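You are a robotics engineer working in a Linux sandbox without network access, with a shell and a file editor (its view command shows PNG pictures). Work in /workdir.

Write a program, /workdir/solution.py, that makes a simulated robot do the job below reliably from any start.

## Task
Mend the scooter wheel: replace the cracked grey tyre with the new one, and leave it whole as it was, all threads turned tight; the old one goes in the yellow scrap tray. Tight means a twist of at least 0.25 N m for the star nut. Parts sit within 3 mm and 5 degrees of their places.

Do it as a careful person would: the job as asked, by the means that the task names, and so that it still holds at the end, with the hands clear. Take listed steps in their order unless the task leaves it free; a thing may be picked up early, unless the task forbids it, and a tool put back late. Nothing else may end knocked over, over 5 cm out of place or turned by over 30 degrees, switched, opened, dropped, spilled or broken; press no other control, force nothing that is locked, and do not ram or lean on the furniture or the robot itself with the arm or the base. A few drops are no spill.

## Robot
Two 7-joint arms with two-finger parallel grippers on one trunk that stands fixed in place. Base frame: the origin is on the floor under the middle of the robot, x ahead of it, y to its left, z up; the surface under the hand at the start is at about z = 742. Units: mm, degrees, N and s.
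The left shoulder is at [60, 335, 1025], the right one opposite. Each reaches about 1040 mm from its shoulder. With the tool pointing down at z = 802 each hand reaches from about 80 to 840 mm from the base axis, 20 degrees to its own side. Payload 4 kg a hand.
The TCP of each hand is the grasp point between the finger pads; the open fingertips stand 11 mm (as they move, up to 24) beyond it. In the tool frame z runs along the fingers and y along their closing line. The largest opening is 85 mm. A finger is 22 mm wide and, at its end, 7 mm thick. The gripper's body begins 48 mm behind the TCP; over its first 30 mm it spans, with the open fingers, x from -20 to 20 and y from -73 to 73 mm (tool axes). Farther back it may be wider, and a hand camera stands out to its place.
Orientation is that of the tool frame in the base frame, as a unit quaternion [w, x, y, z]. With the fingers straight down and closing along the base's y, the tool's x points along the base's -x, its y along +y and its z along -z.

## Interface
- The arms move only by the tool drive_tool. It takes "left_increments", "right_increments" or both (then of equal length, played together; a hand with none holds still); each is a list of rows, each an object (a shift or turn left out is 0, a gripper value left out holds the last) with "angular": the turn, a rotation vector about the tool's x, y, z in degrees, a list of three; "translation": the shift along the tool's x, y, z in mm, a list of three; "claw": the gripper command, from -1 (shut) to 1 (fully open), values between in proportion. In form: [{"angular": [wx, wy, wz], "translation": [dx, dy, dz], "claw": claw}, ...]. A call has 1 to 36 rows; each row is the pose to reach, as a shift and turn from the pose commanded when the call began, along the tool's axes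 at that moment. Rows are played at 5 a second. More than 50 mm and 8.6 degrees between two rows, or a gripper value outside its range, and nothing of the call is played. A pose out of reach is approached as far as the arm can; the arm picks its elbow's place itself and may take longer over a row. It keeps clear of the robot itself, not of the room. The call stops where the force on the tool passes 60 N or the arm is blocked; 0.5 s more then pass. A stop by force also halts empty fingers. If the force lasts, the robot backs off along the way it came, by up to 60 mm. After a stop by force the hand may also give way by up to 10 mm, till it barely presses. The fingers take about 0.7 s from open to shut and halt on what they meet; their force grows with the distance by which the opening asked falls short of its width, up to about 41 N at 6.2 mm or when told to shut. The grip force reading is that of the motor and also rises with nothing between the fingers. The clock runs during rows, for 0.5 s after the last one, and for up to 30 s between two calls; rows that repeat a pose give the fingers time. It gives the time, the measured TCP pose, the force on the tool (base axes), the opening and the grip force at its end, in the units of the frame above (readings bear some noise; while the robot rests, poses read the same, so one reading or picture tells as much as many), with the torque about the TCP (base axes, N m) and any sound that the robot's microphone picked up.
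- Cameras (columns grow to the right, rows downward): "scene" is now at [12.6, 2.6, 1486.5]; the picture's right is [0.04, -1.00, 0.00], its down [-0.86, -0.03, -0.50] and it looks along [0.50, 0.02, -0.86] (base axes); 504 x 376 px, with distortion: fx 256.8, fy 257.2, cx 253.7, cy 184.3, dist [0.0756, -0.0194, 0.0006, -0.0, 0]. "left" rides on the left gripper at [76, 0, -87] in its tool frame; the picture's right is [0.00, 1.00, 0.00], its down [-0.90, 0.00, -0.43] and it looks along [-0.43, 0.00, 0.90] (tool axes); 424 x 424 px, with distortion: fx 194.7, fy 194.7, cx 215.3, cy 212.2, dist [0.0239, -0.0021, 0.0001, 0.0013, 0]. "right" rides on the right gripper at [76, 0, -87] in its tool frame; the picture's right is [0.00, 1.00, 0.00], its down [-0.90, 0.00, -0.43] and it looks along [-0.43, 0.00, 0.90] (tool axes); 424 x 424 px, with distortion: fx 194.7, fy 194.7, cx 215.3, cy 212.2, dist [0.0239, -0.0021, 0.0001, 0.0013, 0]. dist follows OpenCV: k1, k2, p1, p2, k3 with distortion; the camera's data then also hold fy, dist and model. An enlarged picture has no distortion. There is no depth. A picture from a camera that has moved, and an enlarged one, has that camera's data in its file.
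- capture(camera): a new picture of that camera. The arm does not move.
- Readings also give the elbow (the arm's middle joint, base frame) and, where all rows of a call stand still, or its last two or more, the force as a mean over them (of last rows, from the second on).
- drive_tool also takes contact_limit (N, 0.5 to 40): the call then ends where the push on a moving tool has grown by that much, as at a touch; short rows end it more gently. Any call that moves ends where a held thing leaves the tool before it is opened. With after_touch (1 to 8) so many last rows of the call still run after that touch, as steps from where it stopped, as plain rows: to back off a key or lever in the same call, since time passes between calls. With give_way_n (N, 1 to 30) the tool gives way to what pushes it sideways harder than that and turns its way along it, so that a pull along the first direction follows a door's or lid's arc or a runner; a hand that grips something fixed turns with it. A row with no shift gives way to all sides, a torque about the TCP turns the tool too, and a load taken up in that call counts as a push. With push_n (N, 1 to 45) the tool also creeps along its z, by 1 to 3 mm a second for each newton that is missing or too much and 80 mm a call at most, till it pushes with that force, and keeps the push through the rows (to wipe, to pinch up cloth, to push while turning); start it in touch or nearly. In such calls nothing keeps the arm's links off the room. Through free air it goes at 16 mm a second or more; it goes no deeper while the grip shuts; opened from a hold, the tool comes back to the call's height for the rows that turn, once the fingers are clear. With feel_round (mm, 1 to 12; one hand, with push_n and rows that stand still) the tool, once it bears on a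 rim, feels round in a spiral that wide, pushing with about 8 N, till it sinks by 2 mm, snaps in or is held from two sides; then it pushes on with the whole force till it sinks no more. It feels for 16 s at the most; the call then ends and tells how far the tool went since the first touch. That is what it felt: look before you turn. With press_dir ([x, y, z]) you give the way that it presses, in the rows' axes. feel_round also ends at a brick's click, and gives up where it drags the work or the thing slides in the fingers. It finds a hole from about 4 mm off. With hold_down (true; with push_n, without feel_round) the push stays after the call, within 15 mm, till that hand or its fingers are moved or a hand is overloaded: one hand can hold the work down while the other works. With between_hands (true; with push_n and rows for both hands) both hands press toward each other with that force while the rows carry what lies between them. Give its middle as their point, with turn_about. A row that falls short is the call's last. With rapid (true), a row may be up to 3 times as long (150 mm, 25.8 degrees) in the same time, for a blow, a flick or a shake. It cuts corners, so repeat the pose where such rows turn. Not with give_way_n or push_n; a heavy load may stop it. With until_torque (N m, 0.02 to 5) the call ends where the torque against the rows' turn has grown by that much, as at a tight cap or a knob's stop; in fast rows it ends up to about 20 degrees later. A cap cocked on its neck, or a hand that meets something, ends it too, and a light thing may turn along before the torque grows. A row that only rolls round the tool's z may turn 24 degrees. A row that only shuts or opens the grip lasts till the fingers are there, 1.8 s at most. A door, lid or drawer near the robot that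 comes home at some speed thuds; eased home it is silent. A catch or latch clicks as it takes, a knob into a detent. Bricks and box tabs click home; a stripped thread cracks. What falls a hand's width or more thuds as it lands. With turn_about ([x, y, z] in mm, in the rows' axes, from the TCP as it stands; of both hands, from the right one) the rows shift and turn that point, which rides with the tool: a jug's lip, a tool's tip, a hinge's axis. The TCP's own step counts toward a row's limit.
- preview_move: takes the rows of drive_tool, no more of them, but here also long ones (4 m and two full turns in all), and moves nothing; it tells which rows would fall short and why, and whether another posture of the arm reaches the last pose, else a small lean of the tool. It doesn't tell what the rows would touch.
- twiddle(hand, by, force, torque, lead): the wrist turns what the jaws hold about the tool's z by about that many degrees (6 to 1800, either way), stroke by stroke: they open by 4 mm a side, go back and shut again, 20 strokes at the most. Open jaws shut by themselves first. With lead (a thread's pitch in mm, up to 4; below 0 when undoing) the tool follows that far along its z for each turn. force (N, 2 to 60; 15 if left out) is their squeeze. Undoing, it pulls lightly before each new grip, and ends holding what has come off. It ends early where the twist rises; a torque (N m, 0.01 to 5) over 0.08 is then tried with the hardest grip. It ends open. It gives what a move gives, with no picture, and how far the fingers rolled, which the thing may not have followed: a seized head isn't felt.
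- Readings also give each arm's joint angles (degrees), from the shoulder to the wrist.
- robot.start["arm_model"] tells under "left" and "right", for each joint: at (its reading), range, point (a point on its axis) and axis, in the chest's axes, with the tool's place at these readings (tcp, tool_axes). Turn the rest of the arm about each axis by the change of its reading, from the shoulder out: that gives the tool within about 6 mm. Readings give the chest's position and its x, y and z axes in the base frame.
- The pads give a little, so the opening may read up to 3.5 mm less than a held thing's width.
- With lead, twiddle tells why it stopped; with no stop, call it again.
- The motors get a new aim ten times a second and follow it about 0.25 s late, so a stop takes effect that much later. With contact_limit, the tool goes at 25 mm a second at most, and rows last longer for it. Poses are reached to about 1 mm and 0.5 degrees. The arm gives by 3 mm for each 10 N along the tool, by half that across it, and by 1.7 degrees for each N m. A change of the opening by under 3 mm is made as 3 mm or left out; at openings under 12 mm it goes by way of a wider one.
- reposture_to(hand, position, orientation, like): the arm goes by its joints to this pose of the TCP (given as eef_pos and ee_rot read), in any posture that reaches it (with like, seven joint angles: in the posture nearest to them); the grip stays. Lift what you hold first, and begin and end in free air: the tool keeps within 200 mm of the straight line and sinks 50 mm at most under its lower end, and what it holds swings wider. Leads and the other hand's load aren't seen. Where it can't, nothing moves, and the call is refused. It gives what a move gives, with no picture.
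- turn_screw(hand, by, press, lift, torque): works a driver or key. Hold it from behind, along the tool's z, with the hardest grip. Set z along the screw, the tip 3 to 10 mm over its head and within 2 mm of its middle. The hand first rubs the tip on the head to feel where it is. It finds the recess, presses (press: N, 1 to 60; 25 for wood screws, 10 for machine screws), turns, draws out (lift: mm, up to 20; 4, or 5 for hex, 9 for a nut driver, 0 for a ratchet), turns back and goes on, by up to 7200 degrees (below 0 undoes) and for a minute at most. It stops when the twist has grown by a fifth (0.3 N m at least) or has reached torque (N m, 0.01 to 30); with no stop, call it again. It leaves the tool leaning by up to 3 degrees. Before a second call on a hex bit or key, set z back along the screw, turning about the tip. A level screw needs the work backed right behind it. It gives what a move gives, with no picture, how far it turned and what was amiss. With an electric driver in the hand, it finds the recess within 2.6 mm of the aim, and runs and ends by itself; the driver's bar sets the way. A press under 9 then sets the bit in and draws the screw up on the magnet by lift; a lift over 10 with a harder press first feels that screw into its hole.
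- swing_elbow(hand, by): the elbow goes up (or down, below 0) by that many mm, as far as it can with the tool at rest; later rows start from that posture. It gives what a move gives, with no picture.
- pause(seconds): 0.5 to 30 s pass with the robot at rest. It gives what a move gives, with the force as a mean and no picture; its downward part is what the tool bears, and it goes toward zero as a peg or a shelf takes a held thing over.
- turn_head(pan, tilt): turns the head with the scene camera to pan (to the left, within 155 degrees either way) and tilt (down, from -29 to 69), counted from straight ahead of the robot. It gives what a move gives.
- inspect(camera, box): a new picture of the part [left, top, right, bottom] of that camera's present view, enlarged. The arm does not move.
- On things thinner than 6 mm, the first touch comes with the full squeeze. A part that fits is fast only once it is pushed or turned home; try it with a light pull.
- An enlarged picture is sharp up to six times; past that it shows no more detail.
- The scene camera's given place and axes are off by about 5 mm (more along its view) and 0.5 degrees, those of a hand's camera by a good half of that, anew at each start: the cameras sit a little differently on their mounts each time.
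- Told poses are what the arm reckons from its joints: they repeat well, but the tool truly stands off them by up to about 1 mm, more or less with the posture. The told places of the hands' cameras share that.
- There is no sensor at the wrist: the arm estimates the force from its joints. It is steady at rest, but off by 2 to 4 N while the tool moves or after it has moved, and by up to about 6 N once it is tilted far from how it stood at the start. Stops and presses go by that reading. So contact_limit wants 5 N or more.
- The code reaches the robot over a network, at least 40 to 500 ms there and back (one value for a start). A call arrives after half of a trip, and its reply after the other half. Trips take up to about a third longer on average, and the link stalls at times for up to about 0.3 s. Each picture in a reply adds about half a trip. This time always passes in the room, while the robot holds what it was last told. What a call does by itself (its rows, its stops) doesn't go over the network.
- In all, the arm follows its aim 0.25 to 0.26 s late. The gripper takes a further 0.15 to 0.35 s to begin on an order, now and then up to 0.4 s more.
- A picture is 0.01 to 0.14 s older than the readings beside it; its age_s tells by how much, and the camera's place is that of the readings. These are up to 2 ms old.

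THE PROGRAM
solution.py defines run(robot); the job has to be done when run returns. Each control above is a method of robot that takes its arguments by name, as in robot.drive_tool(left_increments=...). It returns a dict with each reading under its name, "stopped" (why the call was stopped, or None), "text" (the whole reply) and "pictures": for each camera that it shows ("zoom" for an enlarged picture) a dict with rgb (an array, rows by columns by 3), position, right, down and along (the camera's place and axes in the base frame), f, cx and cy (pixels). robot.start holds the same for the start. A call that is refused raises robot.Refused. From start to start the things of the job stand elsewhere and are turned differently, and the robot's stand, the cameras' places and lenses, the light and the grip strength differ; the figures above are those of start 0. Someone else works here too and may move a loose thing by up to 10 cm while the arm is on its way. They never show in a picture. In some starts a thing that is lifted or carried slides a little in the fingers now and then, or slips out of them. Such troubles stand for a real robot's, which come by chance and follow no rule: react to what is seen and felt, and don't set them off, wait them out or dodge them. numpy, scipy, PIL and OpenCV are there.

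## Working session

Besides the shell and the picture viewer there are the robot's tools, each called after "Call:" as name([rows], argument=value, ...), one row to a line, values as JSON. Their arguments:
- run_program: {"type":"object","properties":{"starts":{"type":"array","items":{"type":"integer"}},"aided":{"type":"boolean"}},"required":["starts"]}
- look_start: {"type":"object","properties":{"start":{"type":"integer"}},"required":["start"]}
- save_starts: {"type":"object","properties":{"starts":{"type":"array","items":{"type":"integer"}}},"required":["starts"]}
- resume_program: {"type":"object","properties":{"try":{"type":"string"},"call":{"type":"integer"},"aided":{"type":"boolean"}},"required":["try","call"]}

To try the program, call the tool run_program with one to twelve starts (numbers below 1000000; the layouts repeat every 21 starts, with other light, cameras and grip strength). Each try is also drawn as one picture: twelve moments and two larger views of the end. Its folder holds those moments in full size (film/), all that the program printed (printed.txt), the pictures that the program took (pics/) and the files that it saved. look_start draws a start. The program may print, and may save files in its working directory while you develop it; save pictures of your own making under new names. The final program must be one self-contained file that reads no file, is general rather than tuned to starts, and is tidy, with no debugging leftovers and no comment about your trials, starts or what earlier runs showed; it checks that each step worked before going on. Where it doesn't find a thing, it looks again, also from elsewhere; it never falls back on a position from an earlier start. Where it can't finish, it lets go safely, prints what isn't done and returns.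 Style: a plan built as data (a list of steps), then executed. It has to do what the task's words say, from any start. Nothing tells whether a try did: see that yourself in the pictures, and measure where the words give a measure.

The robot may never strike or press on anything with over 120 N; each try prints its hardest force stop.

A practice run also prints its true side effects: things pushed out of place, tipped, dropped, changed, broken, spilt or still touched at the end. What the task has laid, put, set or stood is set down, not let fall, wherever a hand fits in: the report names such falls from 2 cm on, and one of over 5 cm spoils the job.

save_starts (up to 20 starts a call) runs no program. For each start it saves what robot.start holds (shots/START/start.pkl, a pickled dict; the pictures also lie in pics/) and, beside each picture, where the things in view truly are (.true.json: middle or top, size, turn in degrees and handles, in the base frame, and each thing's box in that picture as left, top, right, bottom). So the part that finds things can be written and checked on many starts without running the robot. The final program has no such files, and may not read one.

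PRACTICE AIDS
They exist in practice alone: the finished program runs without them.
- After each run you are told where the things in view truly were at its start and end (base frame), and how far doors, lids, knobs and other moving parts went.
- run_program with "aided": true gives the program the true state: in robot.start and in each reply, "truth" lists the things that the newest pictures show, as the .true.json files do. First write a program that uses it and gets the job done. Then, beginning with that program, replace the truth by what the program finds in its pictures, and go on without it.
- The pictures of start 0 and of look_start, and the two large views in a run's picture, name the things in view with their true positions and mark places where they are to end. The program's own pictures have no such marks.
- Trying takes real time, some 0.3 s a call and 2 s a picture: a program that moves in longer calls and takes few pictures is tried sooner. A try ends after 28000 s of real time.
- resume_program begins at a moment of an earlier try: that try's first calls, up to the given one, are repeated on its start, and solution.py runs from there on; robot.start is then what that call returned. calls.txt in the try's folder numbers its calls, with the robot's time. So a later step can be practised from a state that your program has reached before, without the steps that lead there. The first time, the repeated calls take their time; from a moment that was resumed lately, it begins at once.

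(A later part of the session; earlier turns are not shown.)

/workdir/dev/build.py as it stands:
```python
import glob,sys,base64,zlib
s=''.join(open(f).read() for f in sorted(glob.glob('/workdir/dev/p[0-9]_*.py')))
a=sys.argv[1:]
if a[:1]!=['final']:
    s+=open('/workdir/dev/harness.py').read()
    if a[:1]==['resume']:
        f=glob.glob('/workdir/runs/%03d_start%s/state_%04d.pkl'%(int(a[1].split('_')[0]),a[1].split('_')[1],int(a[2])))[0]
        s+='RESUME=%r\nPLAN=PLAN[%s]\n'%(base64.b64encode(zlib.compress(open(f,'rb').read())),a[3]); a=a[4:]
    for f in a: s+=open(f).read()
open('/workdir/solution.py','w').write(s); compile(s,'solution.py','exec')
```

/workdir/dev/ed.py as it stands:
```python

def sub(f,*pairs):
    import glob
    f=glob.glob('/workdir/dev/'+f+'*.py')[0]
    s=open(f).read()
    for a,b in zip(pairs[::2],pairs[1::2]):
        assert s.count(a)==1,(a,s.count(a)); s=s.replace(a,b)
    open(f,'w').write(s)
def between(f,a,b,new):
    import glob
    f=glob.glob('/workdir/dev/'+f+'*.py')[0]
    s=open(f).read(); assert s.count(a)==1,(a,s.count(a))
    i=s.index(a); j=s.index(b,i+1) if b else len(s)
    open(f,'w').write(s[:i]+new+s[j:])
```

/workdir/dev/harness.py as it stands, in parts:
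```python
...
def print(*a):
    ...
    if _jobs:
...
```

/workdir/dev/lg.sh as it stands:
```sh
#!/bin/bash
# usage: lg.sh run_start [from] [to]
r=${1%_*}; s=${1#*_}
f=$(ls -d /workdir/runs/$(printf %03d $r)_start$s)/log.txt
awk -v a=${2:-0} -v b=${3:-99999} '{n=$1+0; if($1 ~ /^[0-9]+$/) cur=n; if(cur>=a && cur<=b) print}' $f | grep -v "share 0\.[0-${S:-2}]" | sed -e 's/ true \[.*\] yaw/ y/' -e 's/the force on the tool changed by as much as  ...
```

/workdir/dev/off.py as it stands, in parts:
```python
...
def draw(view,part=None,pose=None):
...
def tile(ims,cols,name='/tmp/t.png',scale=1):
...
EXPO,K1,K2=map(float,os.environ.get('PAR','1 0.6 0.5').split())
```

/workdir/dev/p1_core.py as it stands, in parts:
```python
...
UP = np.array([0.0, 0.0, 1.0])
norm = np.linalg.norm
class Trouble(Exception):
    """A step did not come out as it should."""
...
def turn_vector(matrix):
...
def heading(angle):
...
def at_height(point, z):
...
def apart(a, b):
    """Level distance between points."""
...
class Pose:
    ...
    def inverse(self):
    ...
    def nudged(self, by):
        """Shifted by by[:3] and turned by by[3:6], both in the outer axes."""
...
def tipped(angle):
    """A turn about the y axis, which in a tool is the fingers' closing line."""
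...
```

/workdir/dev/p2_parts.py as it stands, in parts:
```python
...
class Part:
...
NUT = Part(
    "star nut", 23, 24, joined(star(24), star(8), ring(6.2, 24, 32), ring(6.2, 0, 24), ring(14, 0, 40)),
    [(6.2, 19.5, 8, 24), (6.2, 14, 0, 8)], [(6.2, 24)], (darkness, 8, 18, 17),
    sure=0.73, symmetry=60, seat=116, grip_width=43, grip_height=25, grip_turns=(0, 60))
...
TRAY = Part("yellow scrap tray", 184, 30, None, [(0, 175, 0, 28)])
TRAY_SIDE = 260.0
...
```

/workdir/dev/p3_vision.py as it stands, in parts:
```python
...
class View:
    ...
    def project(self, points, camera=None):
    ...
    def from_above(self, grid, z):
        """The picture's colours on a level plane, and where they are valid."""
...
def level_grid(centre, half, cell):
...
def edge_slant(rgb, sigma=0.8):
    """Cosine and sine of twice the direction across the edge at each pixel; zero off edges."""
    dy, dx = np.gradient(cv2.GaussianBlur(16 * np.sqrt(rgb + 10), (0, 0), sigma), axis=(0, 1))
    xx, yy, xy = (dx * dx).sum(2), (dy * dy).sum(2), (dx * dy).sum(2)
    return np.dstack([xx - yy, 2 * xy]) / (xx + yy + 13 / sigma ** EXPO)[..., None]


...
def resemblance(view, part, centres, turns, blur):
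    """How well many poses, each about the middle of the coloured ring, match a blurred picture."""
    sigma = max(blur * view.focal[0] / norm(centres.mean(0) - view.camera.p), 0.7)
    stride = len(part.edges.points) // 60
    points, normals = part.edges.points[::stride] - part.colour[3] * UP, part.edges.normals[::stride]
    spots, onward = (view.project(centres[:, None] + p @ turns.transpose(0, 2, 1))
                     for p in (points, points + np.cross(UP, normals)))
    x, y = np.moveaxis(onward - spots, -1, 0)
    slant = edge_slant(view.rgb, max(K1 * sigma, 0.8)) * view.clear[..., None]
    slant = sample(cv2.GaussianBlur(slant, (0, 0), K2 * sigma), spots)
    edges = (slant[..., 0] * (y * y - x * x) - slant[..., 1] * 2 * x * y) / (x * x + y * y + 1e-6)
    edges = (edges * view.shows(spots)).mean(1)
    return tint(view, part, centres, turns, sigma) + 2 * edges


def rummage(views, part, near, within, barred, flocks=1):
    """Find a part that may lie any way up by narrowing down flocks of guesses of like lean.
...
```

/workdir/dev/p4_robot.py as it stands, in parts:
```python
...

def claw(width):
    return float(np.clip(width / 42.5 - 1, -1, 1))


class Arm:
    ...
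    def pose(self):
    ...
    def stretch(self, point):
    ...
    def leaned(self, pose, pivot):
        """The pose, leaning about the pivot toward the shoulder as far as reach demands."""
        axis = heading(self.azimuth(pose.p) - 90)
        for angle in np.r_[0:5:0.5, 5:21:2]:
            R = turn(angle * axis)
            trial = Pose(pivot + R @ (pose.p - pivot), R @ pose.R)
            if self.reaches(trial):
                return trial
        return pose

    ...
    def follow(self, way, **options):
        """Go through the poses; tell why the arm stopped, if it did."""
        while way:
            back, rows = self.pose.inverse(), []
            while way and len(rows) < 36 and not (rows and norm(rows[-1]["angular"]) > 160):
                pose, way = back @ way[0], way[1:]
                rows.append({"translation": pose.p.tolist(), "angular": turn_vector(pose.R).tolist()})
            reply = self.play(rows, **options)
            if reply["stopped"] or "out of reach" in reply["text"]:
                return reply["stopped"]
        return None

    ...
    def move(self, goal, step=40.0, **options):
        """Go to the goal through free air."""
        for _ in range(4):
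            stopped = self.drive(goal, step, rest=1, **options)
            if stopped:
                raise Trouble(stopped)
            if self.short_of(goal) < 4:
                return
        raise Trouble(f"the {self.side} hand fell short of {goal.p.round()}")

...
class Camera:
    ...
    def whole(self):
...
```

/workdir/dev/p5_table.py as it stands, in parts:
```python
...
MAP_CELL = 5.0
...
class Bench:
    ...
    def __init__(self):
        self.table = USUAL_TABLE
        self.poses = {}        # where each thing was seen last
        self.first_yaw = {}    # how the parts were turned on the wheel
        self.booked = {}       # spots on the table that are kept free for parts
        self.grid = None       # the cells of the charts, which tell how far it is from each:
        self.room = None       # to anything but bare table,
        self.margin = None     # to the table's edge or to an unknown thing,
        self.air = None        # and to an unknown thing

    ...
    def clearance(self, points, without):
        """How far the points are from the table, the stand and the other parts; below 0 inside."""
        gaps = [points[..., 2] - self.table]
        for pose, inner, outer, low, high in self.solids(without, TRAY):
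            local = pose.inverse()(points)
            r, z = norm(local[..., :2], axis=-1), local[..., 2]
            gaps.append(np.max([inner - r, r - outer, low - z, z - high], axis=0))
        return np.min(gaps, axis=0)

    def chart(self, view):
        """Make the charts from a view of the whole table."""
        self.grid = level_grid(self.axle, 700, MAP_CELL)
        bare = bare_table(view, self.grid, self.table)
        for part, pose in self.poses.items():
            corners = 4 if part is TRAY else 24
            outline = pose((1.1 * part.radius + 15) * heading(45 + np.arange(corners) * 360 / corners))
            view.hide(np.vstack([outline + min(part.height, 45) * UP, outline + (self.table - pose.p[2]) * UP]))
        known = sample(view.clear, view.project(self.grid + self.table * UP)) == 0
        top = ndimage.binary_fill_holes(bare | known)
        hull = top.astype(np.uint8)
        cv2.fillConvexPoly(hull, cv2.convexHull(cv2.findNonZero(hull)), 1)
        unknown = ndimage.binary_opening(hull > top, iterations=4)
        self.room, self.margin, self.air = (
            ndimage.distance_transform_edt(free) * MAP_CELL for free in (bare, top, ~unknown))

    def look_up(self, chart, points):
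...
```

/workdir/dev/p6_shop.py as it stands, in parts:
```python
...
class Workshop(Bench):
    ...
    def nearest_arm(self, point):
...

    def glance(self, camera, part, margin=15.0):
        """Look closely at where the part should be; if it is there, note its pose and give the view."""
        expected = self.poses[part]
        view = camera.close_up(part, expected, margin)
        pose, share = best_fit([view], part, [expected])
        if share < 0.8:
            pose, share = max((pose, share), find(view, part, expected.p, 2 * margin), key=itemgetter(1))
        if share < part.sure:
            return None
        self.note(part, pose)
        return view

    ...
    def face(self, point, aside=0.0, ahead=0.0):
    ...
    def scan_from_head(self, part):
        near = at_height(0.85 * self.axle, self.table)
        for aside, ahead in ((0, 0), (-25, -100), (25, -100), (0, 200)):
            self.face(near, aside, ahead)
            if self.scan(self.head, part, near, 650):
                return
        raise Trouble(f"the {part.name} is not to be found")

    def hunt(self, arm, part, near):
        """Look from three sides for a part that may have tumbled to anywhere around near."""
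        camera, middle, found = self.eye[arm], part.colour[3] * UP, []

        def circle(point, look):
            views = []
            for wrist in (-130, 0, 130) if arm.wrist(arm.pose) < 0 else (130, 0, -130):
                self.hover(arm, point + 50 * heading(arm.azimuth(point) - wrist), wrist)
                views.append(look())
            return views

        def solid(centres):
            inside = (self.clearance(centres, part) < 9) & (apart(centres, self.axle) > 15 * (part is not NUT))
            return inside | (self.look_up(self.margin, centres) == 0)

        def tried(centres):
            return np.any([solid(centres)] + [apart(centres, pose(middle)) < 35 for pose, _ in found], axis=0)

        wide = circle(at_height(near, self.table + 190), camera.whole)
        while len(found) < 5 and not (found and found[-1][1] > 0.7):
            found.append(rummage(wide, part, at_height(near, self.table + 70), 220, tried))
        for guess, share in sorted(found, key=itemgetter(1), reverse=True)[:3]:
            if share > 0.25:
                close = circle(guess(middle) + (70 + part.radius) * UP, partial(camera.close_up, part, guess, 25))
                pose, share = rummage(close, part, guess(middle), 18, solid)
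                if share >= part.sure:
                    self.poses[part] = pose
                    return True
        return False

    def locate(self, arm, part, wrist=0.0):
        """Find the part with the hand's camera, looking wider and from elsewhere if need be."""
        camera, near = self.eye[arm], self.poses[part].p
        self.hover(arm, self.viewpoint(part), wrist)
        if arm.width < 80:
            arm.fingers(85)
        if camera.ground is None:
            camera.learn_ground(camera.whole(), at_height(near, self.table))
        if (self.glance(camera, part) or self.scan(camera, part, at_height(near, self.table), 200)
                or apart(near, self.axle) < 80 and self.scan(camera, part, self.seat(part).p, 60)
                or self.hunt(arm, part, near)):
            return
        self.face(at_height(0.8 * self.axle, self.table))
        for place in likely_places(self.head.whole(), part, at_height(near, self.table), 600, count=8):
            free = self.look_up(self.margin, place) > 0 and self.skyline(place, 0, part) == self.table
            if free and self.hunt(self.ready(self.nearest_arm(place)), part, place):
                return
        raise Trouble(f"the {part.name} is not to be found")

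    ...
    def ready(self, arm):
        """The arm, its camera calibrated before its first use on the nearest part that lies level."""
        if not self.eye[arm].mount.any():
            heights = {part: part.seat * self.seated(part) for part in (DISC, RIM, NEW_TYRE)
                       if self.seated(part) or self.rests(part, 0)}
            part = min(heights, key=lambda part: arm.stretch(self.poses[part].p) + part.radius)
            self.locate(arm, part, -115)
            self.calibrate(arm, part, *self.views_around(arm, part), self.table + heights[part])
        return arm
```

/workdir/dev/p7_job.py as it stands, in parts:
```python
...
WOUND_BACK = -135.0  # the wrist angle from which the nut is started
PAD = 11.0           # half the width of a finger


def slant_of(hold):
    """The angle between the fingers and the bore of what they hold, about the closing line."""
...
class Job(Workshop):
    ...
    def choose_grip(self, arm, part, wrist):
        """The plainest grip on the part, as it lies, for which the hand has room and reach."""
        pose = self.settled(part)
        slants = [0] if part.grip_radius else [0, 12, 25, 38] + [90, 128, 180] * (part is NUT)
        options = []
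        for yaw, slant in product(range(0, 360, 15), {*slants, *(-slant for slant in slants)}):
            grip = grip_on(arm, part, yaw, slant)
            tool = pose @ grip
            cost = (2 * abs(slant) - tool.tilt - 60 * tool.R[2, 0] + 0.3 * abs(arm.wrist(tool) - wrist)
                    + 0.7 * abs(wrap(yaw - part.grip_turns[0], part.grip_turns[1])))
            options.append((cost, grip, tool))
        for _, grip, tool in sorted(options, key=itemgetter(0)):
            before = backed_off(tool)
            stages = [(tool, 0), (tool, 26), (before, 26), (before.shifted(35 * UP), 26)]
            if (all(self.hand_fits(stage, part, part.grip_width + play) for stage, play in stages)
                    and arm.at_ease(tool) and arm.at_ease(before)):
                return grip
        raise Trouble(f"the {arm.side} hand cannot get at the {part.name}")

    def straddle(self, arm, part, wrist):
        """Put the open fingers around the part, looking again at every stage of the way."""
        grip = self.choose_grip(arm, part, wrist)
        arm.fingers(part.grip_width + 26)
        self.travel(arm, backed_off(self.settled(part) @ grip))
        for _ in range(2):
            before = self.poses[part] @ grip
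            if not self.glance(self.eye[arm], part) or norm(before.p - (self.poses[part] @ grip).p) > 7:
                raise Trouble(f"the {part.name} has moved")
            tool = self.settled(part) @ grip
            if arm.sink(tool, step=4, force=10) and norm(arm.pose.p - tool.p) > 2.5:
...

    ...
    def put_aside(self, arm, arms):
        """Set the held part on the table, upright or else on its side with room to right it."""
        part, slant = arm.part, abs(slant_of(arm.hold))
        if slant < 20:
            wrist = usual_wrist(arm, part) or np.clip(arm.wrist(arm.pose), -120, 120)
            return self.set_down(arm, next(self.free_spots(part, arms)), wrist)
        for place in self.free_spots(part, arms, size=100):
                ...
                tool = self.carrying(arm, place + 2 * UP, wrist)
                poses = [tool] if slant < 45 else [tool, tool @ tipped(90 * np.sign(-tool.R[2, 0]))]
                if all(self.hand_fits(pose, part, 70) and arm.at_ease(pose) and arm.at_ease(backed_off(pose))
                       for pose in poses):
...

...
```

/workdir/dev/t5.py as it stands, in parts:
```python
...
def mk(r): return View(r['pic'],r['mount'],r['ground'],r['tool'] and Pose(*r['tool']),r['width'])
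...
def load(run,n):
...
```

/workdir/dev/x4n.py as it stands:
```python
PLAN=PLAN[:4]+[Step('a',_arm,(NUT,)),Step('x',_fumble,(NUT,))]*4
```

```bash
cd /workdir/dev && python - <<'E'
from ed import *
sub('p3','13 / sigma ** EXPO','13 / sigma','max(K1 * sigma, 0.8)','max(0.6 * sigma, 0.8)','K2 * sigma','0.5 * sigma')
sub('p6','rummage(close, part, guess(middle), 18, solid)','rummage(close, part, guess(middle), 15, solid, flocks=24)')
E
sed -i '/^EXPO/d' off.py; cat harness.py; cat t13.py; cat t5.py | head -40
```

```text
# ======== development harness (not part of the final program)
import pickle as _pk, builtins as _b, sys as _sys
_log=open('log.txt','w'); _rec=[]; _n=[0]; _truth={}; _jobs=[]; _touched={}
def _L(*a): _b.print(*a,file=_log,flush=True)
def print(*a):
    _L('#####',*a); s=' '.join(map(str,a))
    if not s.startswith('done:'): _b.print('@%d'%_n[0],s[:110])
    if _jobs:
        j=_jobs[0]
        def pp(p): return None if p is None else (p.p,p.R)
        _pk.dump(dict(n=_n[0],msg=s,table=j.table,fitter=j.fitter and j.fitter.side,busy=j.busy and j.busy.side,poses={k.name:pp(v) for k,v in j.poses.items()},first_yaw={k.name:v for k,v in j.first_yaw.items()},booked={k.name:v for k,v in j.booked.items()},
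            maps=[None if m is None else m.astype(np.float32) for m in (j.room,j.margin,j.air)],cams={c.name:(c.mount,c.ground) for c in [j.head,*j.eye.values()]},held={a.side:(a.part and a.part.name,pp(a.hold)) for a in j.arms}),open('state_%04d.pkl'%_n[0],'wb'))
np.set_printoptions(suppress=True,precision=2,linewidth=200)
def _who(k=2):
    f=_sys._getframe(k); out=[]
    while f and f.f_code.co_name not in ('run','_run'):
        if not f.f_code.co_name.startswith('_') and f.f_code.co_name not in('play','drive','view','follow','carry_out','best_fit','<listcomp>','<genexpr>','<lambda>'): out.append(f.f_code.co_name)
        f=f.f_back
    return '/'.join(out[:3][::-1])
_call0=Link.call
def _call(self,control,**a):
    try: o=_call0(self,control,**a)
    except Trouble as e:
        _L('REFUSED',e); raise
    _n[0]+=1
    for j in _jobs:
        for arm in j.arms:
            if arm.part: _touched[arm.part.name]=_n[0]
    if control=='twiddle': _touched['star nut']=_n[0]
    for t in o.get('truth') or []:
        if 'centre' in t:
            old=_truth.get(t['name'])
            if old and _touched.get(t['name'],-1)<old[1] and norm(np.array(old[0]['centre'])-t['centre'])>14: _b.print('MOVED',t['name'],old[1],_n[0],np.array(t['centre'])-old[0]['centre'])
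            _truth[t['name']]=(t,_n[0])
    h=a.get('hand') or ('left' if 'left_increments' in a else 'right' if 'right_increments' in a else None)
    if h and h+'_eef_pos' in o:
        w,x,y,z=o[h+'_ee_rot']; P=Pose(o[h+'_eef_pos'],Rotation.from_quat([x,y,z,w]).as_matrix()); J=o[h+'_joint angles']
        ex=[l.split('; the commanded')[0] for l in o['text'].split('\n') if not l.startswith(('t:','left_','right_','chest','head','left joints','right joints'))]
        _L(_n[0],'t%.0f'%o['t'],_who(),h[0],o[h+'_eef_pos'],'yaw %.1f tilt %.1f'%(P.yaw,180-P.tilt),'F',o[h+'_force'],'Tz',o[h+'_torque'][2],'w',o[h+'_width'],'g',o[h+'_grip_force'],'J347 %.0f %.0f %.0f'%(J[2],J[3],J[6]),*ex)
    return o
Link.call=_call
_view0=Camera.view
def _view(self,picture):
    v=_view0(self,picture); v.n=_n[0]
    _rec.append(dict(n=_n[0],who=_who(),pic=dict(picture),cam=self.name,mount=self.mount.copy(),ground=self.ground,tool=v.tool and (v.tool.p,v.tool.R),width=v.width,truth={k:t for k,(t,n) in _truth.items() if n==_n[0]},fits=[]))
    return v
Camera.view=_view
_ag0=agreement
def agreement(view,part,pose,within=0.6):
    s=_ag0(view,part,pose,within)
    if within==0.6 and hasattr(view,'n'):
        t,n=_truth.get(part.name,(None,0)); e=''
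        if t and n==view.n: e='ERR %s true %s yaw %s tilt %s'%((pose(part.height/2*UP)-t['centre']).round(1),t['centre'],t['yaw'],t['tilt'])
        _L('   ',view.n,_who(),part.name,pose.p,'yaw %.1f tilt %.1f share %.2f'%(pose.yaw,pose.tilt,s),e)
        for r in _rec:
            if r['n']==view.n: r['fits'].append((part.name,pose.p,pose.R,s))
    return s
_init0=Job.__init__
def _init(self,robot):
    if RESUME:
        st=dict(robot.start); pics={}
        for c in ('scene','left','right'):
            o=robot.capture(camera=c); st.update(o); pics.update(o['pictures'])
        st['pictures']=pics; robot.start=st
    _init0(self,robot); _jobs.append(self)
    if RESUME:
        import base64,zlib
        s=_pk.loads(zlib.decompress(base64.b64decode(RESUME))); parts={p.name:p for p in globals().values() if isinstance(p,Part)}; arms={a.side:a for a in self.arms}
        _n[0]=s['n']+3; self.table=s['table']; self.fitter=arms.get(s['fitter']); self.busy=arms.get(s['busy'])
        self.poses={parts[k]:Pose(*v) for k,v in s['poses'].items()}; self.first_yaw={parts[k]:v for k,v in s['first_yaw'].items()}
        self.booked={parts[k]:v for k,v in s.get('booked',{}).items()}; self.room,self.margin,self.air=s['maps']; self.grid=level_grid(self.axle,700,MAP_CELL)
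        for c in [self.head,*self.eye.values()]: c.mount,c.ground=s['cams'][c.name]
        for k,(p,h) in s['held'].items(): arms[k].part=parts.get(p); arms[k].hold=h and Pose(*h)
Job.__init__=_init
_run=run
def run(robot):
    import time; t0=time.process_time()
    try: _run(robot)
    finally:
        _pk.dump(_rec,open('views.pkl','wb'))
        if _jobs: _L('mounts',[c.mount for c in _jobs[0].eye.values()],'cpu',time.process_time()-t0)
RESUME=None
from t5 import *
from multiprocessing import Pool
cv2.setNumThreads(1)
def cases():
    out=[]
    for s,p,R in drops():
        st=pickle.load(open(sorted(glob.glob(f'/workdir/runs/019_start{s}/state_*'))[2],'rb'))
        B=Bench(); B.table=st['table']; order=[NUT,DISC,RIM,OLD_TYRE,NEW_TYRE]; B.poses={PARTS[k]:Pose(*v) for k,v in st['poses'].items() if PARTS[k] not in order[:order.index(p)]}; B.poses[STAND]=level(st['axle']); B.room,B.margin=st['maps']; B.grid=level_grid(B.axle,700,5)
        t=R[2]['truth'].get(p.name)
        if t: out.append(('19_'+s,p,B,R[:3],R[0]['drop'][1],t))
    for d in sorted(glob.glob('/workdir/runs/*/views.pkl')):
        run=d.split('/')[-2]
        if run<'021': continue
        A=pickle.load(open(d,'rb')); k=0
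        while k<len(A)-2:
            if all('circle/whole' in r['who'] for r in A[k:k+3]) and A[k]['fits']:
                p=PARTS[A[k]['fits'][0][0]]; ts=[r['truth'][p.name] for r in A[k:k+9] if p.name in r['truth']]
                name='%d_%s'%(int(run[:3]),run.split('start')[1]); near=np.mean([r['tool'][0] for r in A[k:k+3]],0)
                if ts and apart(ts[0]['centre'],near)<220:
                    B=load(name,A[k]['n']); out.append((name+'@%d'%A[k]['n'],p,B,A[k:k+3],at_height(near,B.table),ts[0]))
                k+=3
            else: k+=1
    return out
C=[c for c in cases() if apart(c[4],c[5]['centre'])<220 and (len(sys.argv)<2 or c[1].name[0] in sys.argv[1])]
def one(i):
    name,p,B,R,near,t=C[i]; V=[mk(r) for r in R]; t0=time.time()
    found=[]; middle=p.colour[3]*UP
    def solid(c): return (B.clearance(c, p) < 9) & (apart(c, B.axle) > 15) | (B.look_up(B.margin,c) == 0)
    def tried(c): return np.any([solid(c)] + [apart(c, pose(middle)) < 35 for pose, _ in found], axis=0)
    while len(found) < 3 and not (found and found[-1][1] > 0.7): 
        f=rummage(V,p,near+70*UP,220,tried)
        if f[1]<0.7: f=max(f,rummage(V,p,f[0](middle),8,solid),key=itemgetter(1))
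        found.append(f)
    return '%s %s t%d %s %.0fs'%(name,p.name[:5],t['tilt'],' '.join('(%.2f %d %d)'%(sh,norm(P(p.height/2*UP)-t['centre']),P.tilt) for P,sh in found),time.time()-t0)
if __name__=='__main__':
    with Pool(2) as P: print('\n'.join(P.map(one,range(len(C)))))
from off import *
PARTS={p.name:p for p in (NUT,DISC,RIM,OLD_TYRE,NEW_TYRE,TRAY,INNER_RIM)}
def mk(r): return View(r['pic'],r['mount'],r['ground'],r['tool'] and Pose(*r['tool']),r['width'])
def drops(pat='/workdir/runs/019_*'):
    for d in sorted(glob.glob(pat)):
        R=[r for r in pickle.load(open(d+'/views.pkl','rb')) if 'drop' in r]
        for k in range(0,len(R)-5,6): yield d.split('start')[-1],PARTS[R[k]['drop'][0]],R[k:k+6]
if __name__=='__main__':
    ims=[]
    for s,p,R in drops():
        if s in('8','9') and p is not NUT or s=='12' : ims.append(draw(mk(R[2])))
    tile(ims,4,scale=0.7)
PARTS[STAND.name]=STAND
def load(run,n):
    r,s=run.split('_'); d='/workdir/runs/%03d_start%s'%(int(r),s)
    class Rb: start=pickle.load(open('/workdir/shots/0/start.pkl','rb'))
    j=Job(Rb); f=[f for f in sorted(glob.glob(d+'/state_*')) if int(f[-8:-4])<=n][-1]; s=pickle.load(open(f,'rb')); arms={a.side:a for a in j.arms}
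    j.table=s['table']; j.fitter=arms.get(s['fitter']); j.busy=arms.get(s['busy'])
    j.poses={PARTS[k]:Pose(*v) for k,v in s['poses'].items()}; j.booked={PARTS[k]:v for k,v in s['booked'].items()}; j.room,j.margin,j.air=(s['maps']+s['maps'][-1:])[:3]; j.grid=level_grid(j.axle,700,MAP_CELL)
    for k,(p,h) in s['held'].items(): arms[k].part=PARTS.get(p); arms[k].hold=h and Pose(*h)
    return j
```

```bash
cd /workdir/dev && cat ../runs/023_start24/printed.txt; W=200 ./lg.sh 23_24 78 100
```

```text
@62 trouble (x): DROP star nut at 128: left the tool
  @69 star nut r190 z22 tilt 179/180
@79 trouble (x): drive_tool was refused: row 28 steps farther than a row can; nothing moved
  @86 star nut r306 z19 tilt 89/90
@95 trouble (x): no room on the table for the star nut
  @102 star nut r306 z19 tilt 89/90
@111 trouble (x): no room on the table for the star nut
  @118 star nut r306 z19 tilt 89/90
@127 trouble (x): no room on the table for the star nut
@133 not done: x; a; x; a; x; a; x
    78 take/check_hold/glance star nut [528.11 194.04 779.23] yaw 84.9 tilt 179.6 share 0.87 ERR [ 0.2 -1.  -0.8] y -155.0 tilt 180
    78 take/check_hold/glance star nut [527.91 194.04 747.31] yaw 84.8 tilt 0.7 share 0.74 ERR [ 0.  -1.  -8.7] y -155.0 tilt 180
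79 t368 set_down/travel/raise_elbow l [529.1 203.5 781.3] yaw -95.8 tilt 52.0 F [-1.0 -1.0 -2.9] Tz 0.41 w 43.2 g 30.8 J347 -6 94 148 left hand out of reach approached as far as the arm can: row 1
REFUSED drive_tool was refused: row 28 steps farther than a row can; nothing moved
##### trouble (x): drive_tool was refused: row 28 steps farther than a row can; nothing moved
80 t377 recover/travel l [415.1 154.3 782.0] yaw -26.5 tilt 38.0 F [-0.4 0.8 -0.3] Tz -0.08 w 43.2 g 30.3 J347 33 76 20
81 t378 recover/sink l [414.4 154.2 770.7] yaw -26.5 tilt 38.0 F [-1.0 0.6 1.1] Tz -0.14 w 43.2 g 30.7 J347 34 76 20 stopped in row 6: TOUCH
82 t380 recover/let_go/fingers l [414.4 154.3 770.6] yaw -26.0 tilt 38.0 F [-1.3 0.4 0.9] Tz -0.12 w 56.3 g 0.1 J347 34 76 20
83 t381 recover/let_go/move l [431.3 146.3 794.9] yaw -26.0 tilt 38.0 F [-1.6 -0.1 0.1] Tz -0.22 w 56.3 g 0.0 J347 34 71 19
84 t384 locate/hover/travel l [412.8 154.5 822.3] yaw -26.1 tilt 0.4 F [0.1 0.9 -0.1] Tz 0.07 w 56.3 g 0.1 J347 36 115 30
85 t385 shift/locate/fingers l [412.8 154.5 822.3] yaw -26.1 tilt 0.4 F [0.2 1.0 0.0] Tz 0.07 w 85.1 g 0.0 J347 36 115 30
    86 shift/locate/glance star nut [412.56 152.57 760.06] yaw -114.3 tilt 89.8 share 0.97 ERR [-1.2 -0.1 -0.9] y -116.0 tilt 90
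    86 shift/locate/glance star nut [383.71 166.71 760.01] yaw -114.2 tilt 90.2 share 0.71 ERR [-8.5  3.4 -1. ] y -116.0 tilt 90
87 t387 take/straddle/fingers l [412.8 154.5 822.3] yaw -26.1 tilt 0.4 F [0.2 0.9 -0.1] Tz 0.08 w 69.1 g 0.0 J347 36 115 30
88 t388 take/straddle/travel l [398.6 156.0 798.8] yaw -26.5 tilt 6.2 F [0.1 -0.6 -0.5] Tz 0.02 w 69.1 g 0.0 J347 38 118 24
    89 take/straddle/glance star nut [412.65 152.61 759.68] yaw -114.3 tilt 89.8 share 0.97 ERR [-1.1 -0.1 -1.3] y -116.0 tilt 90
    89 take/straddle/glance star nut [383.91 166.75 759.6 ] yaw -116.9 tilt 89.9 share 0.76 ERR [-8.3  3.4 -1.4] y -116.0 tilt 90
90 t390 take/straddle/sink l [400.3 156.9 771.0] yaw -26.0 tilt 6.0 F [-0.7 0.5 -0.9] Tz 0.18 w 69.1 g 0.1 J347 34 119 26
    91 take/straddle/glance star nut [412.59 152.76 759.85] yaw -115.8 tilt 90.0 share 0.97 ERR [-1.2  0.  -1.1] y -116.0 tilt 90
    91 take/straddle/glance star nut [383.73 166.82 759.82] yaw -114.7 tilt 90.1 share 0.73 ERR [-8.5  3.6 -1.2] y -116.0 tilt 90
92 t392 take/straddle/sink l [399.9 157.9 771.4] yaw -26.0 tilt 5.9 F [-1.0 0.5 -1.4] Tz 0.18 w 69.1 g 0.0 J347 34 119 26
93 t394 shift/take/fingers l [399.9 157.9 771.6] yaw -26.0 tilt 5.9 F [-1.1 0.4 -1.3] Tz 0.18 w 43.2 g 30.8 J347 34 119 26
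94 t395 shift/take l [400.1 157.0 787.0] yaw -26.0 tilt 5.9 F [-0.5 0.0 -2.0] Tz 0.01 w 43.2 g 30.1 J347 37 119 26
    95 take/check_hold/glance star nut [413.16 151.91 775.17] yaw -115.3 tilt 89.9 share 0.96 ERR [-0.6 -0.8 -1.8] y -116.0 tilt 90
    95 take/check_hold/glance star nut [384.43 166.05 775.19] yaw -115.7 tilt 90.1 share 0.70 ERR [-7.8  2.7 -1.8] y -116.0 tilt 90
##### trouble (x): no room on the table for the star nut
96 t399 recover/travel l [400.5 160.7 784.4] yaw -26.2 tilt 0.1 F [1.2 0.6 -1.1] Tz 0.17 w 43.2 g 31.1 J347 31 119 33
97 t401 recover/sink l [401.5 161.2 772.3] yaw -26.2 tilt 0.1 F [0.0 -0.1 -0.1] Tz 0.13 w 43.2 g 30.6 J347 29 120 34 stopped in row 7: TOUCH
98 t402 recover/let_go/fingers l [401.5 161.3 772.3] yaw -26.2 tilt 0.1 F [0.0 0.1 -0.7] Tz 0.14 w 56.0 g 0.0 J347 29 120 34
99 t403 recover/let_go/move l [400.8 161.6 802.4] yaw -26.2 tilt 0.1 F [2.0 -0.4 -2.0] Tz 0.07 w 56.0 g 0.0 J347 32 119 31
100 t405 locate/hover/travel l [413.3 155.1 822.2] yaw -26.2 tilt 0.1 F [0.0 -0.3 -1.2] Tz 0.03 w 56.0 g 0.1 J347 35 115 28
```

```bash
cd /workdir/dev && python - <<'E'
from ed import *
sub('p7','''        part, slant = arm.part, abs(slant_of(arm.hold))
        if slant < 20:
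''','''        part, slant = arm.part, slant_of(arm.hold)
        if abs(slant) < 20:
''','''                poses = [tool] if slant < 45 else [tool, tool @ tipped(90 * np.sign(-tool.R[2, 0]))]
''','''                regrip = tool @ tipped(90 * round(slant / 90) - np.sign(slant) * (90 - STEEPEST) - slant)
                poses = [tool] if abs(slant) < 45 else [tool, regrip]
''','[0, 12, 25, 38] + [90, 128, 180] * (part is NUT)','[0, 12, 25, STEEPEST] + [90, 90 + STEEPEST, 180] * (part is NUT)',
'''PAD = 11.0           # half the width of a finger
''','''PAD = 11.0           # half the width of a finger
STEEPEST = 38        # the slant of the fingers at which a part can still be set down
''','''            if not self.glance(self.eye[arm], part) or norm(before.p - (self.poses[part] @ grip).p) > 7:
''','''            seen = self.glance(self.eye[arm], part, sure=Part.sure)
            if not seen or norm(before.p - (self.poses[part] @ grip).p) > 7:
''')
sub('p6','def glance(self, camera, part, margin=15.0):','def glance(self, camera, part, margin=15.0, sure=None):',
'''        if share < part.sure:
            return None
''','''        if share < (sure or part.sure):
            return None
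''')
sub('p5','''        """How far the points are from the table, the stand and the other parts; below 0 inside."""
        gaps = [points[..., 2] - self.table]
''','''        """How far the points are from the table and the other things on it; below 0 inside."""
        gaps = [points[..., 2] - self.table]
        if TRAY in self.poses:
            side = abs(self.poses[TRAY].inverse()(points)[..., :2]).max(-1)
            gaps.append(np.maximum(abs(side + 1 - TRAY_SIDE / 2) - 4, gaps[0] - TRAY.height))
''')
sub('p4','''        """Go through the poses; tell why the arm stopped, if it did."""
        while way:
''','''        """Go through the poses; tell why the arm stopped, if it did."""
        way = [pose for start, end in zip([self.pose] + way, way) for pose in in_rows(start, end)]
        while way:
''','''def claw(width):''','''def in_rows(start, end):
    """Poses up to the end, no farther apart than a row may go."""
    step = np.r_[end.p - start.p, turn_vector(end.R @ start.R.T)]
    count = int(max(norm(step[:3]) / 47, norm(step[3:]) / 8)) + 1
    return [start.nudged(step * k / count) for k in range(1, count + 1)]


def claw(width):''','''        for angle in np.r_[0:5:0.5, 5:21:2]:
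''','''        for angle in np.r_[0:5:0.5, 5:21:2] if pose.tilt > 165 else ():
''')
E
(time OMP_NUM_THREADS=1 python t13.py) 2>&1 | tail -60
```

```text
19_10 star  t180 (0.76 126 126) 2s
19_10 brake t0 (0.96 2 1) 3s
19_10 outer t32 (0.77 2 31) 3s
19_21 star  t180 (0.72 9 5) 3s
19_21 brake t51 (0.91 1 51) 3s
19_21 outer t34 (0.82 0 33) 3s
19_8 brake t47 (0.77 2 47) 6s
19_8 outer t35 (0.77 0 34) 2s
19_9 brake t76 (0.33 26 83) (0.29 171 118) (0.00 138 58) 18s
19_9 outer t33 (0.83 1 32) 3s
19_9 crack t9 (0.91 0 9) 3s
19_9 new t t21 (0.84 0 21) 3s
22_22@73 star  t90 (0.73 2 89) 5s
22_22@91 star  t90 (0.37 8 164) (0.32 182 47) (0.44 219 127) 14s
22_22@109 star  t90 (0.45 9 156) (0.56 206 50) (0.44 188 50) 14s
22_22@147 star  t90 (0.41 9 158) (0.50 205 124) (0.50 231 49) 14s
22_22@169 star  t90 (0.42 9 160) (0.31 230 52) (0.28 178 129) 15s
22_22@187 star  t90 (0.78 1 89) 6s
22_22@207 star  t90 (0.43 4 150) (0.47 233 50) (0.28 206 124) 15s
22_22@229 star  t90 (0.46 14 155) (0.26 173 37) (0.43 227 53) 15s
22_24@56 star  t90 (0.72 0 90) 5s
22_24@144 outer t33 (0.77 1 32) 2s
22_24@215 crack t25 (0.86 0 25) 3s
22_24@259 crack t26 (0.91 1 25) 3s
22_24@336 new t t25 (0.85 1 25) 3s
22_32@87 brake t51 (0.81 1 51) 3s
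22_32@139 outer t39 (0.82 1 38) 2s
22_32@203 crack t26 (0.79 0 25) 3s
22_32@259 new t t26 (0.73 1 25) 3s
22_32@312 outer t32 (0.78 1 31) 3s
23_11@73 star  t0 (0.42 152 120) (0.53 200 106) (0.88 2 0) 15s
23_11@101 star  t0 (0.90 3 0) 3s
23_11@159 star  t90 (0.52 88 128) (0.43 258 17) (0.42 120 104) 15s
23_11@187 star  t90 (0.45 184 57) (0.41 166 123) (0.56 94 106) 15s
23_11@226 star  t90 (0.46 101 130) (0.41 267 152) (0.37 144 65) 15s
23_11@255 star  t90 (0.33 184 61) (0.34 170 56) (0.42 90 107) 15s
23_11@291 star  t90 (0.51 100 129) (0.39 267 26) (0.33 150 86) 15s
23_11@320 star  t90 (0.41 184 61) (0.35 167 47) (0.52 88 106) 15s
23_11@356 star  t90 (0.59 87 128) (0.38 267 24) (0.39 113 102) 16s
23_11@386 star  t90 (0.34 174 52) (0.57 175 43) (0.52 184 60) 16s
23_22@75 star  t90 (0.42 273 141) (0.40 5 156) (0.43 151 7) 15s
23_22@103 star  t90 (0.82 2 90) 5s
23_22@115 star  t90 (0.81 2 89) 5s
23_22@138 star  t90 (0.33 273 141) (0.45 5 146) (0.35 276 146) 15s
23_22@167 star  t90 (0.83 1 90) 5s
23_22@179 star  t90 (0.46 7 13) (0.20 97 120) (0.21 89 120) 17s
23_22@202 star  t90 (0.38 274 37) (0.45 6 145) (0.41 155 170) 15s
23_22@231 star  t90 (0.80 1 90) 5s
23_22@243 star  t90 (0.84 2 89) 5s
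23_22@267 star  t90 (0.39 274 141) (0.37 5 24) (0.49 152 171) 15s
23_22@296 star  t90 (0.38 2 5) (0.33 156 47) (0.12 92 61) 15s
23_22@308 star  t90 (0.45 2 163) (0.12 90 120) (0.09 98 61) 17s
23_35@116 star  t90 (0.33 220 7) (0.05 123 130) (0.42 20 20) 13s
23_35@144 star  t90 (0.54 3 86) (0.00 251 44) (0.24 68 98) 12s
23_35@177 star  t90 (0.41 6 109) (0.11 70 103) (0.46 93 96) 12s

real	4m48.250s
user	7m33.626s
sys	0m34.727s
```

```bash
cd /workdir/dev && grep -n "STEEPEST\|in_rows\|flocks=24\|sure=Part" p*.py | cut -c1-150; cat ../runs/023_start11/printed.txt | head -20; cat > t16.py <<'E'
from t13 import *
ims=[]
for name,p,B,R,near,t in C:
    if name in ('23_11@159','19_10','23_35@116','22_22@91') and p is NUT:
        print(name,t['centre'],B.axle,apart(np.array(t['centre']),B.axle),t['centre'][2]-B.table)
        for r in R:
            v=mk(r); im=draw(v); q=v.project(np.array(t['centre'])); cv2.circle(im,(int(q[0]),int(q[1])),30,(0,255,0),1); ims.append(im)
tile(ims,3,scale=0.85)
E
OMP_NUM_THREADS=1 python t16.py
```

```text
p4_robot.py:62:def in_rows(start, end):
p4_robot.py:136:        way = [pose for start, end in zip([self.pose] + way, way) for pose in in_rows(start, end)]
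p6_shop.py:126:                pose, share = rummage(close, part, guess(middle), 15, solid, flocks=24)
p7_job.py:9:STEEPEST = 38        # the slant of the fingers at which a part can still be set down
p7_job.py:113:        slants = [0] if part.grip_radius else [0, 12, 25, STEEPEST] + [90, 90 + STEEPEST, 180] * (part is NUT)
p7_job.py:136:            seen = self.glance(self.eye[arm], part, sure=Part.sure)
p7_job.py:238:                regrip = tool @ tipped(90 * round(slant / 90) - np.sign(slant) * (90 - STEEPEST) - slant)
@62 trouble (x): DROP star nut at 152: left the tool
OK 130
@144 trouble (x): DROP star nut at 69: left the tool
@211 trouble (x): the star nut is not to be found
@277 trouble (x): the star nut is not to be found
@342 trouble (x): the star nut is not to be found
@408 trouble (x): the star nut is not to be found
@412 not done: x; a; x; a; x
19_10 [549.0, 73.0, 748.0] [650.41  26.2  735.42] 111.69050872870422 12.579232726934947
22_22@91 [433.0, -450.0, 767.0] [ 710.24 -143.43  744.9 ] 413.3316118097963 22.104221411223307
23_11@159 [584.0, 515.0, 758.0] [689.14 289.5  736.46] 248.80458108548024 21.538462937662644
23_35@116 [610.0, -402.0, 753.0] [ 711.21 -225.15  731.7 ] 203.76129018914418 21.304824884783102
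```

View /tmp/t.png

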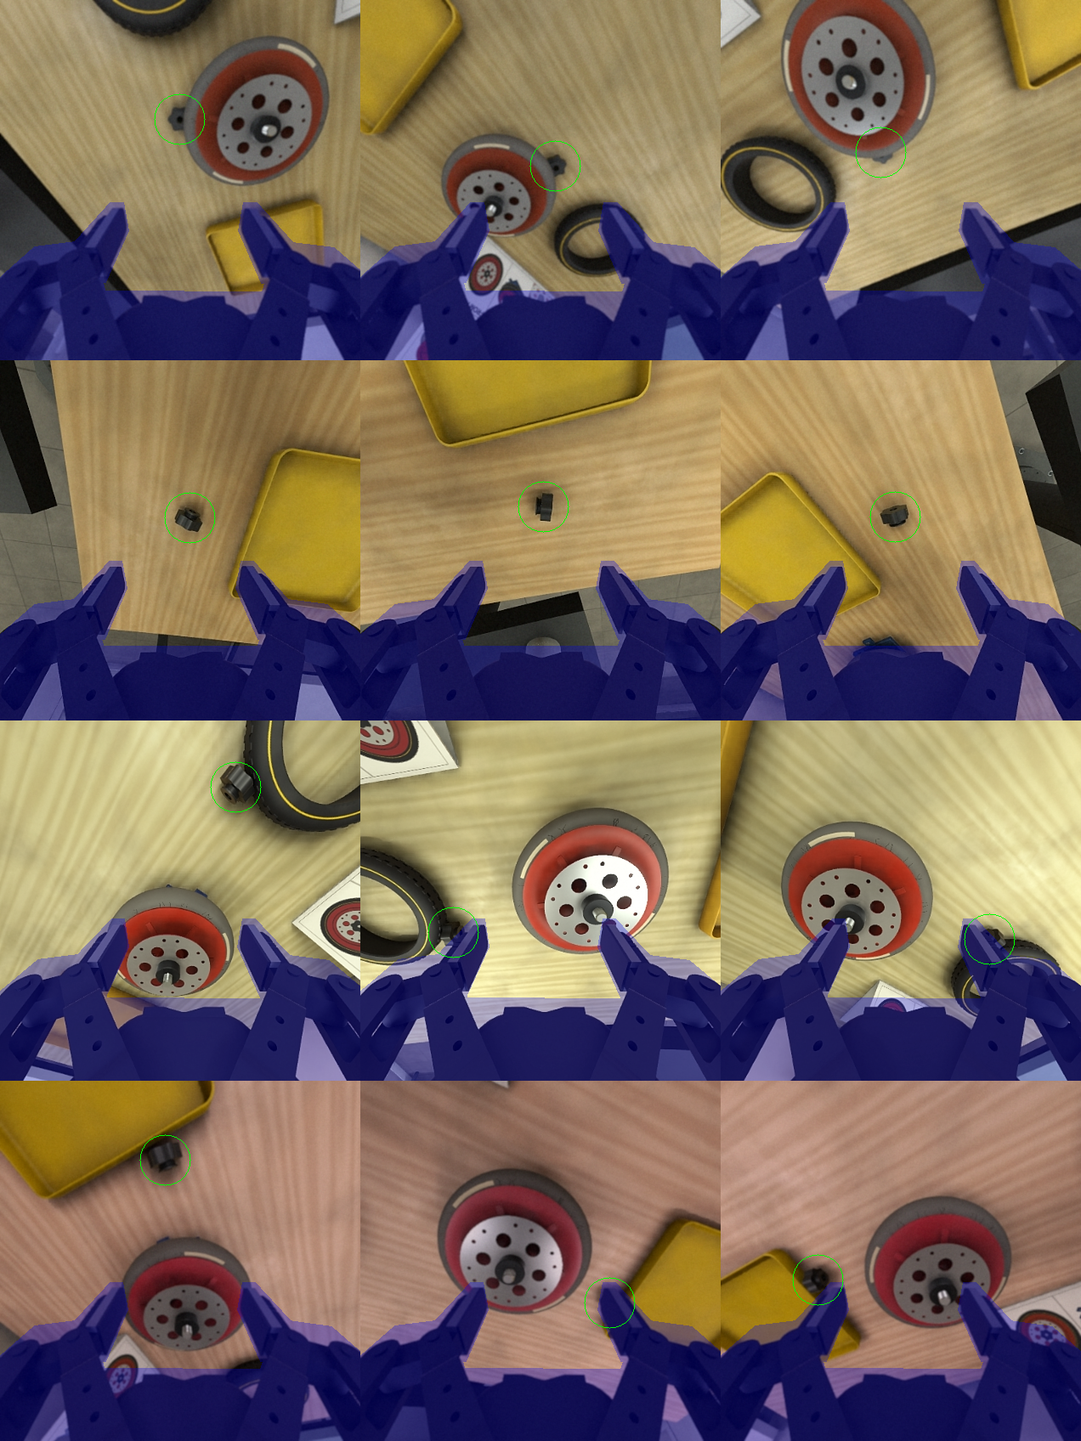

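```bash
cd /workdir/dev && sed -e 's/(apart(c, B.axle) > 15)/(apart(c, B.axle) > 15*(p is not NUT))/' -e 's/f\[0\](middle),8,solid)/f[0](middle),15,solid,24)/' -i t13.py && (time OMP_NUM_THREADS=1 python t13.py s) 2>&1 | tail -45
```

```text
19_10 star  t180 (0.75 126 126) 3s
19_21 star  t180 (0.68 190 126) (0.72 9 5) 8s
22_22@73 star  t90 (0.81 2 89) 5s
22_22@91 star  t90 (0.76 1 89) 5s
22_22@109 star  t90 (0.79 2 89) 5s
22_22@147 star  t90 (0.77 1 89) 6s
22_22@169 star  t90 (0.79 1 89) 6s
22_22@187 star  t90 (0.79 1 89) 6s
22_22@207 star  t90 (0.76 2 88) 6s
22_22@229 star  t90 (0.79 2 89) 5s
22_24@56 star  t90 (0.72 0 90) 2s
23_11@73 star  t0 (0.42 152 119) (0.56 201 106) (0.89 2 0) 16s
23_11@101 star  t0 (0.91 3 0) 3s
23_11@159 star  t90 (0.55 87 48) (0.40 113 102) (0.16 212 91) 17s
23_11@187 star  t90 (0.44 184 59) (0.48 166 56) (0.58 174 44) 18s
23_11@226 star  t90 (0.50 89 49) (0.58 104 127) (0.35 146 101) 16s
23_11@255 star  t90 (0.42 183 60) (0.43 88 73) (0.41 174 126) 17s
23_11@291 star  t90 (0.59 102 127) (0.47 144 66) (0.48 96 128) 17s
23_11@320 star  t90 (0.43 187 60) (0.47 96 106) (0.53 160 53) 17s
23_11@356 star  t90 (0.65 96 48) (0.44 127 98) (0.48 85 59) 18s
23_11@386 star  t90 (0.34 174 52) (0.48 175 49) (0.54 186 60) 17s
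23_22@75 star  t90 (0.44 273 141) (0.35 4 31) (0.36 276 146) 19s
23_22@103 star  t90 (0.83 2 90) 6s
23_22@115 star  t90 (0.83 2 89) 6s
23_22@138 star  t90 (0.35 273 141) (0.45 6 146) (0.20 124 51) 18s
23_22@167 star  t90 (0.83 1 90) 6s
23_22@179 star  t90 (0.81 2 90) 6s
23_22@202 star  t90 (0.45 6 145) (0.36 273 142) (0.33 275 146) 18s
23_22@231 star  t90 (0.81 1 90) 6s
23_22@243 star  t90 (0.84 2 89) 7s
23_22@267 star  t90 (0.40 273 141) (0.40 6 145) (0.35 274 67) 19s
23_22@296 star  t90 (0.79 2 90) 6s
23_22@308 star  t90 (0.79 2 90) 6s
23_35@116 star  t90 (0.17 113 49) (0.45 13 29) (0.40 183 81) 19s
23_35@144 star  t90 (0.54 3 86) (0.00 243 45) (0.24 68 98) 18s
23_35@177 star  t90 (0.41 6 109) (0.11 69 104) (0.40 95 98) 19s

real	3m41.572s
user	6m34.043s
sys	0m1.504s
```

```bash
cd /workdir/dev && python - <<'E'
from ed import *
sub('p6','''        while len(found) < 5 and not (found and found[-1][1] > 0.7):
            found.append(rummage(wide, part, at_height(near, self.table + 70), 220, tried))
''','''        for _ in range(4):
            rough = rummage(wide, part, at_height(near, self.table + 70), 220, tried)
            fine = rummage(wide, part, rough[0](middle), 15, solid, flocks=24)
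            found.append(max(rough, fine, key=itemgetter(1)))
''','''    def locate(self, arm, part, wrist=0.0):''','''    def hiding_places(self, part, near):
        """Where the table has taken on the part's colour since the survey, then places around near."""
        if self.surveyed is None:
            return
        test, _, outer, z = part.colour
        self.face(at_height(0.85 * self.axle, self.table))
        now, then = (test(view.from_above(self.grid, self.table + z)[0], view.ground)
                     for view in (self.head.whole(), self.surveyed))
        fresh = ndimage.gaussian_filter(now - then, outer / MAP_CELL / 2)
        fresh *= (self.margin > 0) & (self.clearance(self.grid + (self.table + 10) * UP, part) > 5)
        for _ in range(3):
            if fresh.max() > 0.15:
                place = self.grid[np.unravel_index(fresh.argmax(), fresh.shape)]
                fresh[apart(self.grid, place) < 100] = 0
                yield place
        places = near + 170 * heading(np.arange(45, 360, 90))
        yield from places[self.look_up(self.margin, places) > 50]

    def locate(self, arm, part, wrist=0.0):''')
between('p6','''        self.face(at_height(0.8 * self.axle, self.table))
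''','''        raise Trouble(f"the {part.name} is not to be found")''','''        for place in self.hiding_places(part, near):
            if self.hunt(self.ready(self.nearest_arm(place)), part, place):
                return
''')
sub('p5','''        self.grid = None  ''','''        self.surveyed = None   # the view from which the charts were made
        self.grid = None  ''','''        self.grid = level_grid(self.axle, 700, MAP_CELL)
''','''        self.surveyed, self.grid = view, level_grid(self.axle, 700, MAP_CELL)
''')
E
cat > t17.py <<'E'
from t5 import *
for run in ('23_11','23_22','23_35','22_22'):
    r,s=run.split('_'); A=pickle.load(open('/workdir/runs/%03d_start%s/views.pkl'%(int(r),s),'rb'))
    H=[a for a in A if a['cam']=='scene' and a['who'].endswith('whole')]
    S=[a for a in H if 'scan' in a['who']][1]
    for a in [a for a in H if 'locate/whole' in a['who']][:2]:
        j=load(run,a['n']); j.surveyed=mk(S); j.face=lambda *a:None; j.head.whole=lambda:mk(a)
        print(run,a['n'],a['truth'].get('star nut',{}).get('centre'),[p[:2].round() for p in j.hiding_places(NUT,j.poses[NUT].p)])
E
python t17.py
```

```text
23_11 99 [797.0, 491.0, 750.0] [array([804., 495.]), array([709., 575.]), array([469., 575.]), array([469., 335.]), array([709., 335.])]
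23_11 185 [584.0, 515.0, 758.0] [array([574., 520.]), array([710., 574.]), array([470., 574.]), array([470., 333.]), array([710., 333.])]
23_22 101 [656.0, -259.0, 767.0] [array([ 665., -258.]), array([ 737., -180.]), array([ 496., -180.]), array([ 496., -420.]), array([ 737., -420.])]
23_22 164 [656.0, -259.0, 767.0] [array([ 665., -263.]), array([794., -81.]), array([554., -81.]), array([ 554., -322.]), array([ 794., -322.])]
22_22 71 [433.0, -450.0, 767.0] [array([ 435., -458.]), array([590., -23.]), array([ 590., -264.]), array([ 831., -264.])]
22_22 167 [433.0, -450.0, 767.0] [array([ 435., -458.]), array([ 568., -333.]), array([ 328., -333.]), array([ 328., -574.]), array([ 568., -574.])]
```

```bash
cd /workdir/dev && python - <<'E'
from ed import *
sub('p6','''            part = min(heights, key=lambda part: arm.stretch(self.poses[part].p) + part.radius)
''','''            if not heights:
                raise Trouble(f"nothing lies level to calibrate the {arm.side} camera on")
            part = min(heights, key=lambda part: arm.stretch(self.poses[part].p) + part.radius)
''')
E
python build.py x3.py x4.py x4n.py
```

```text
(no output)
```

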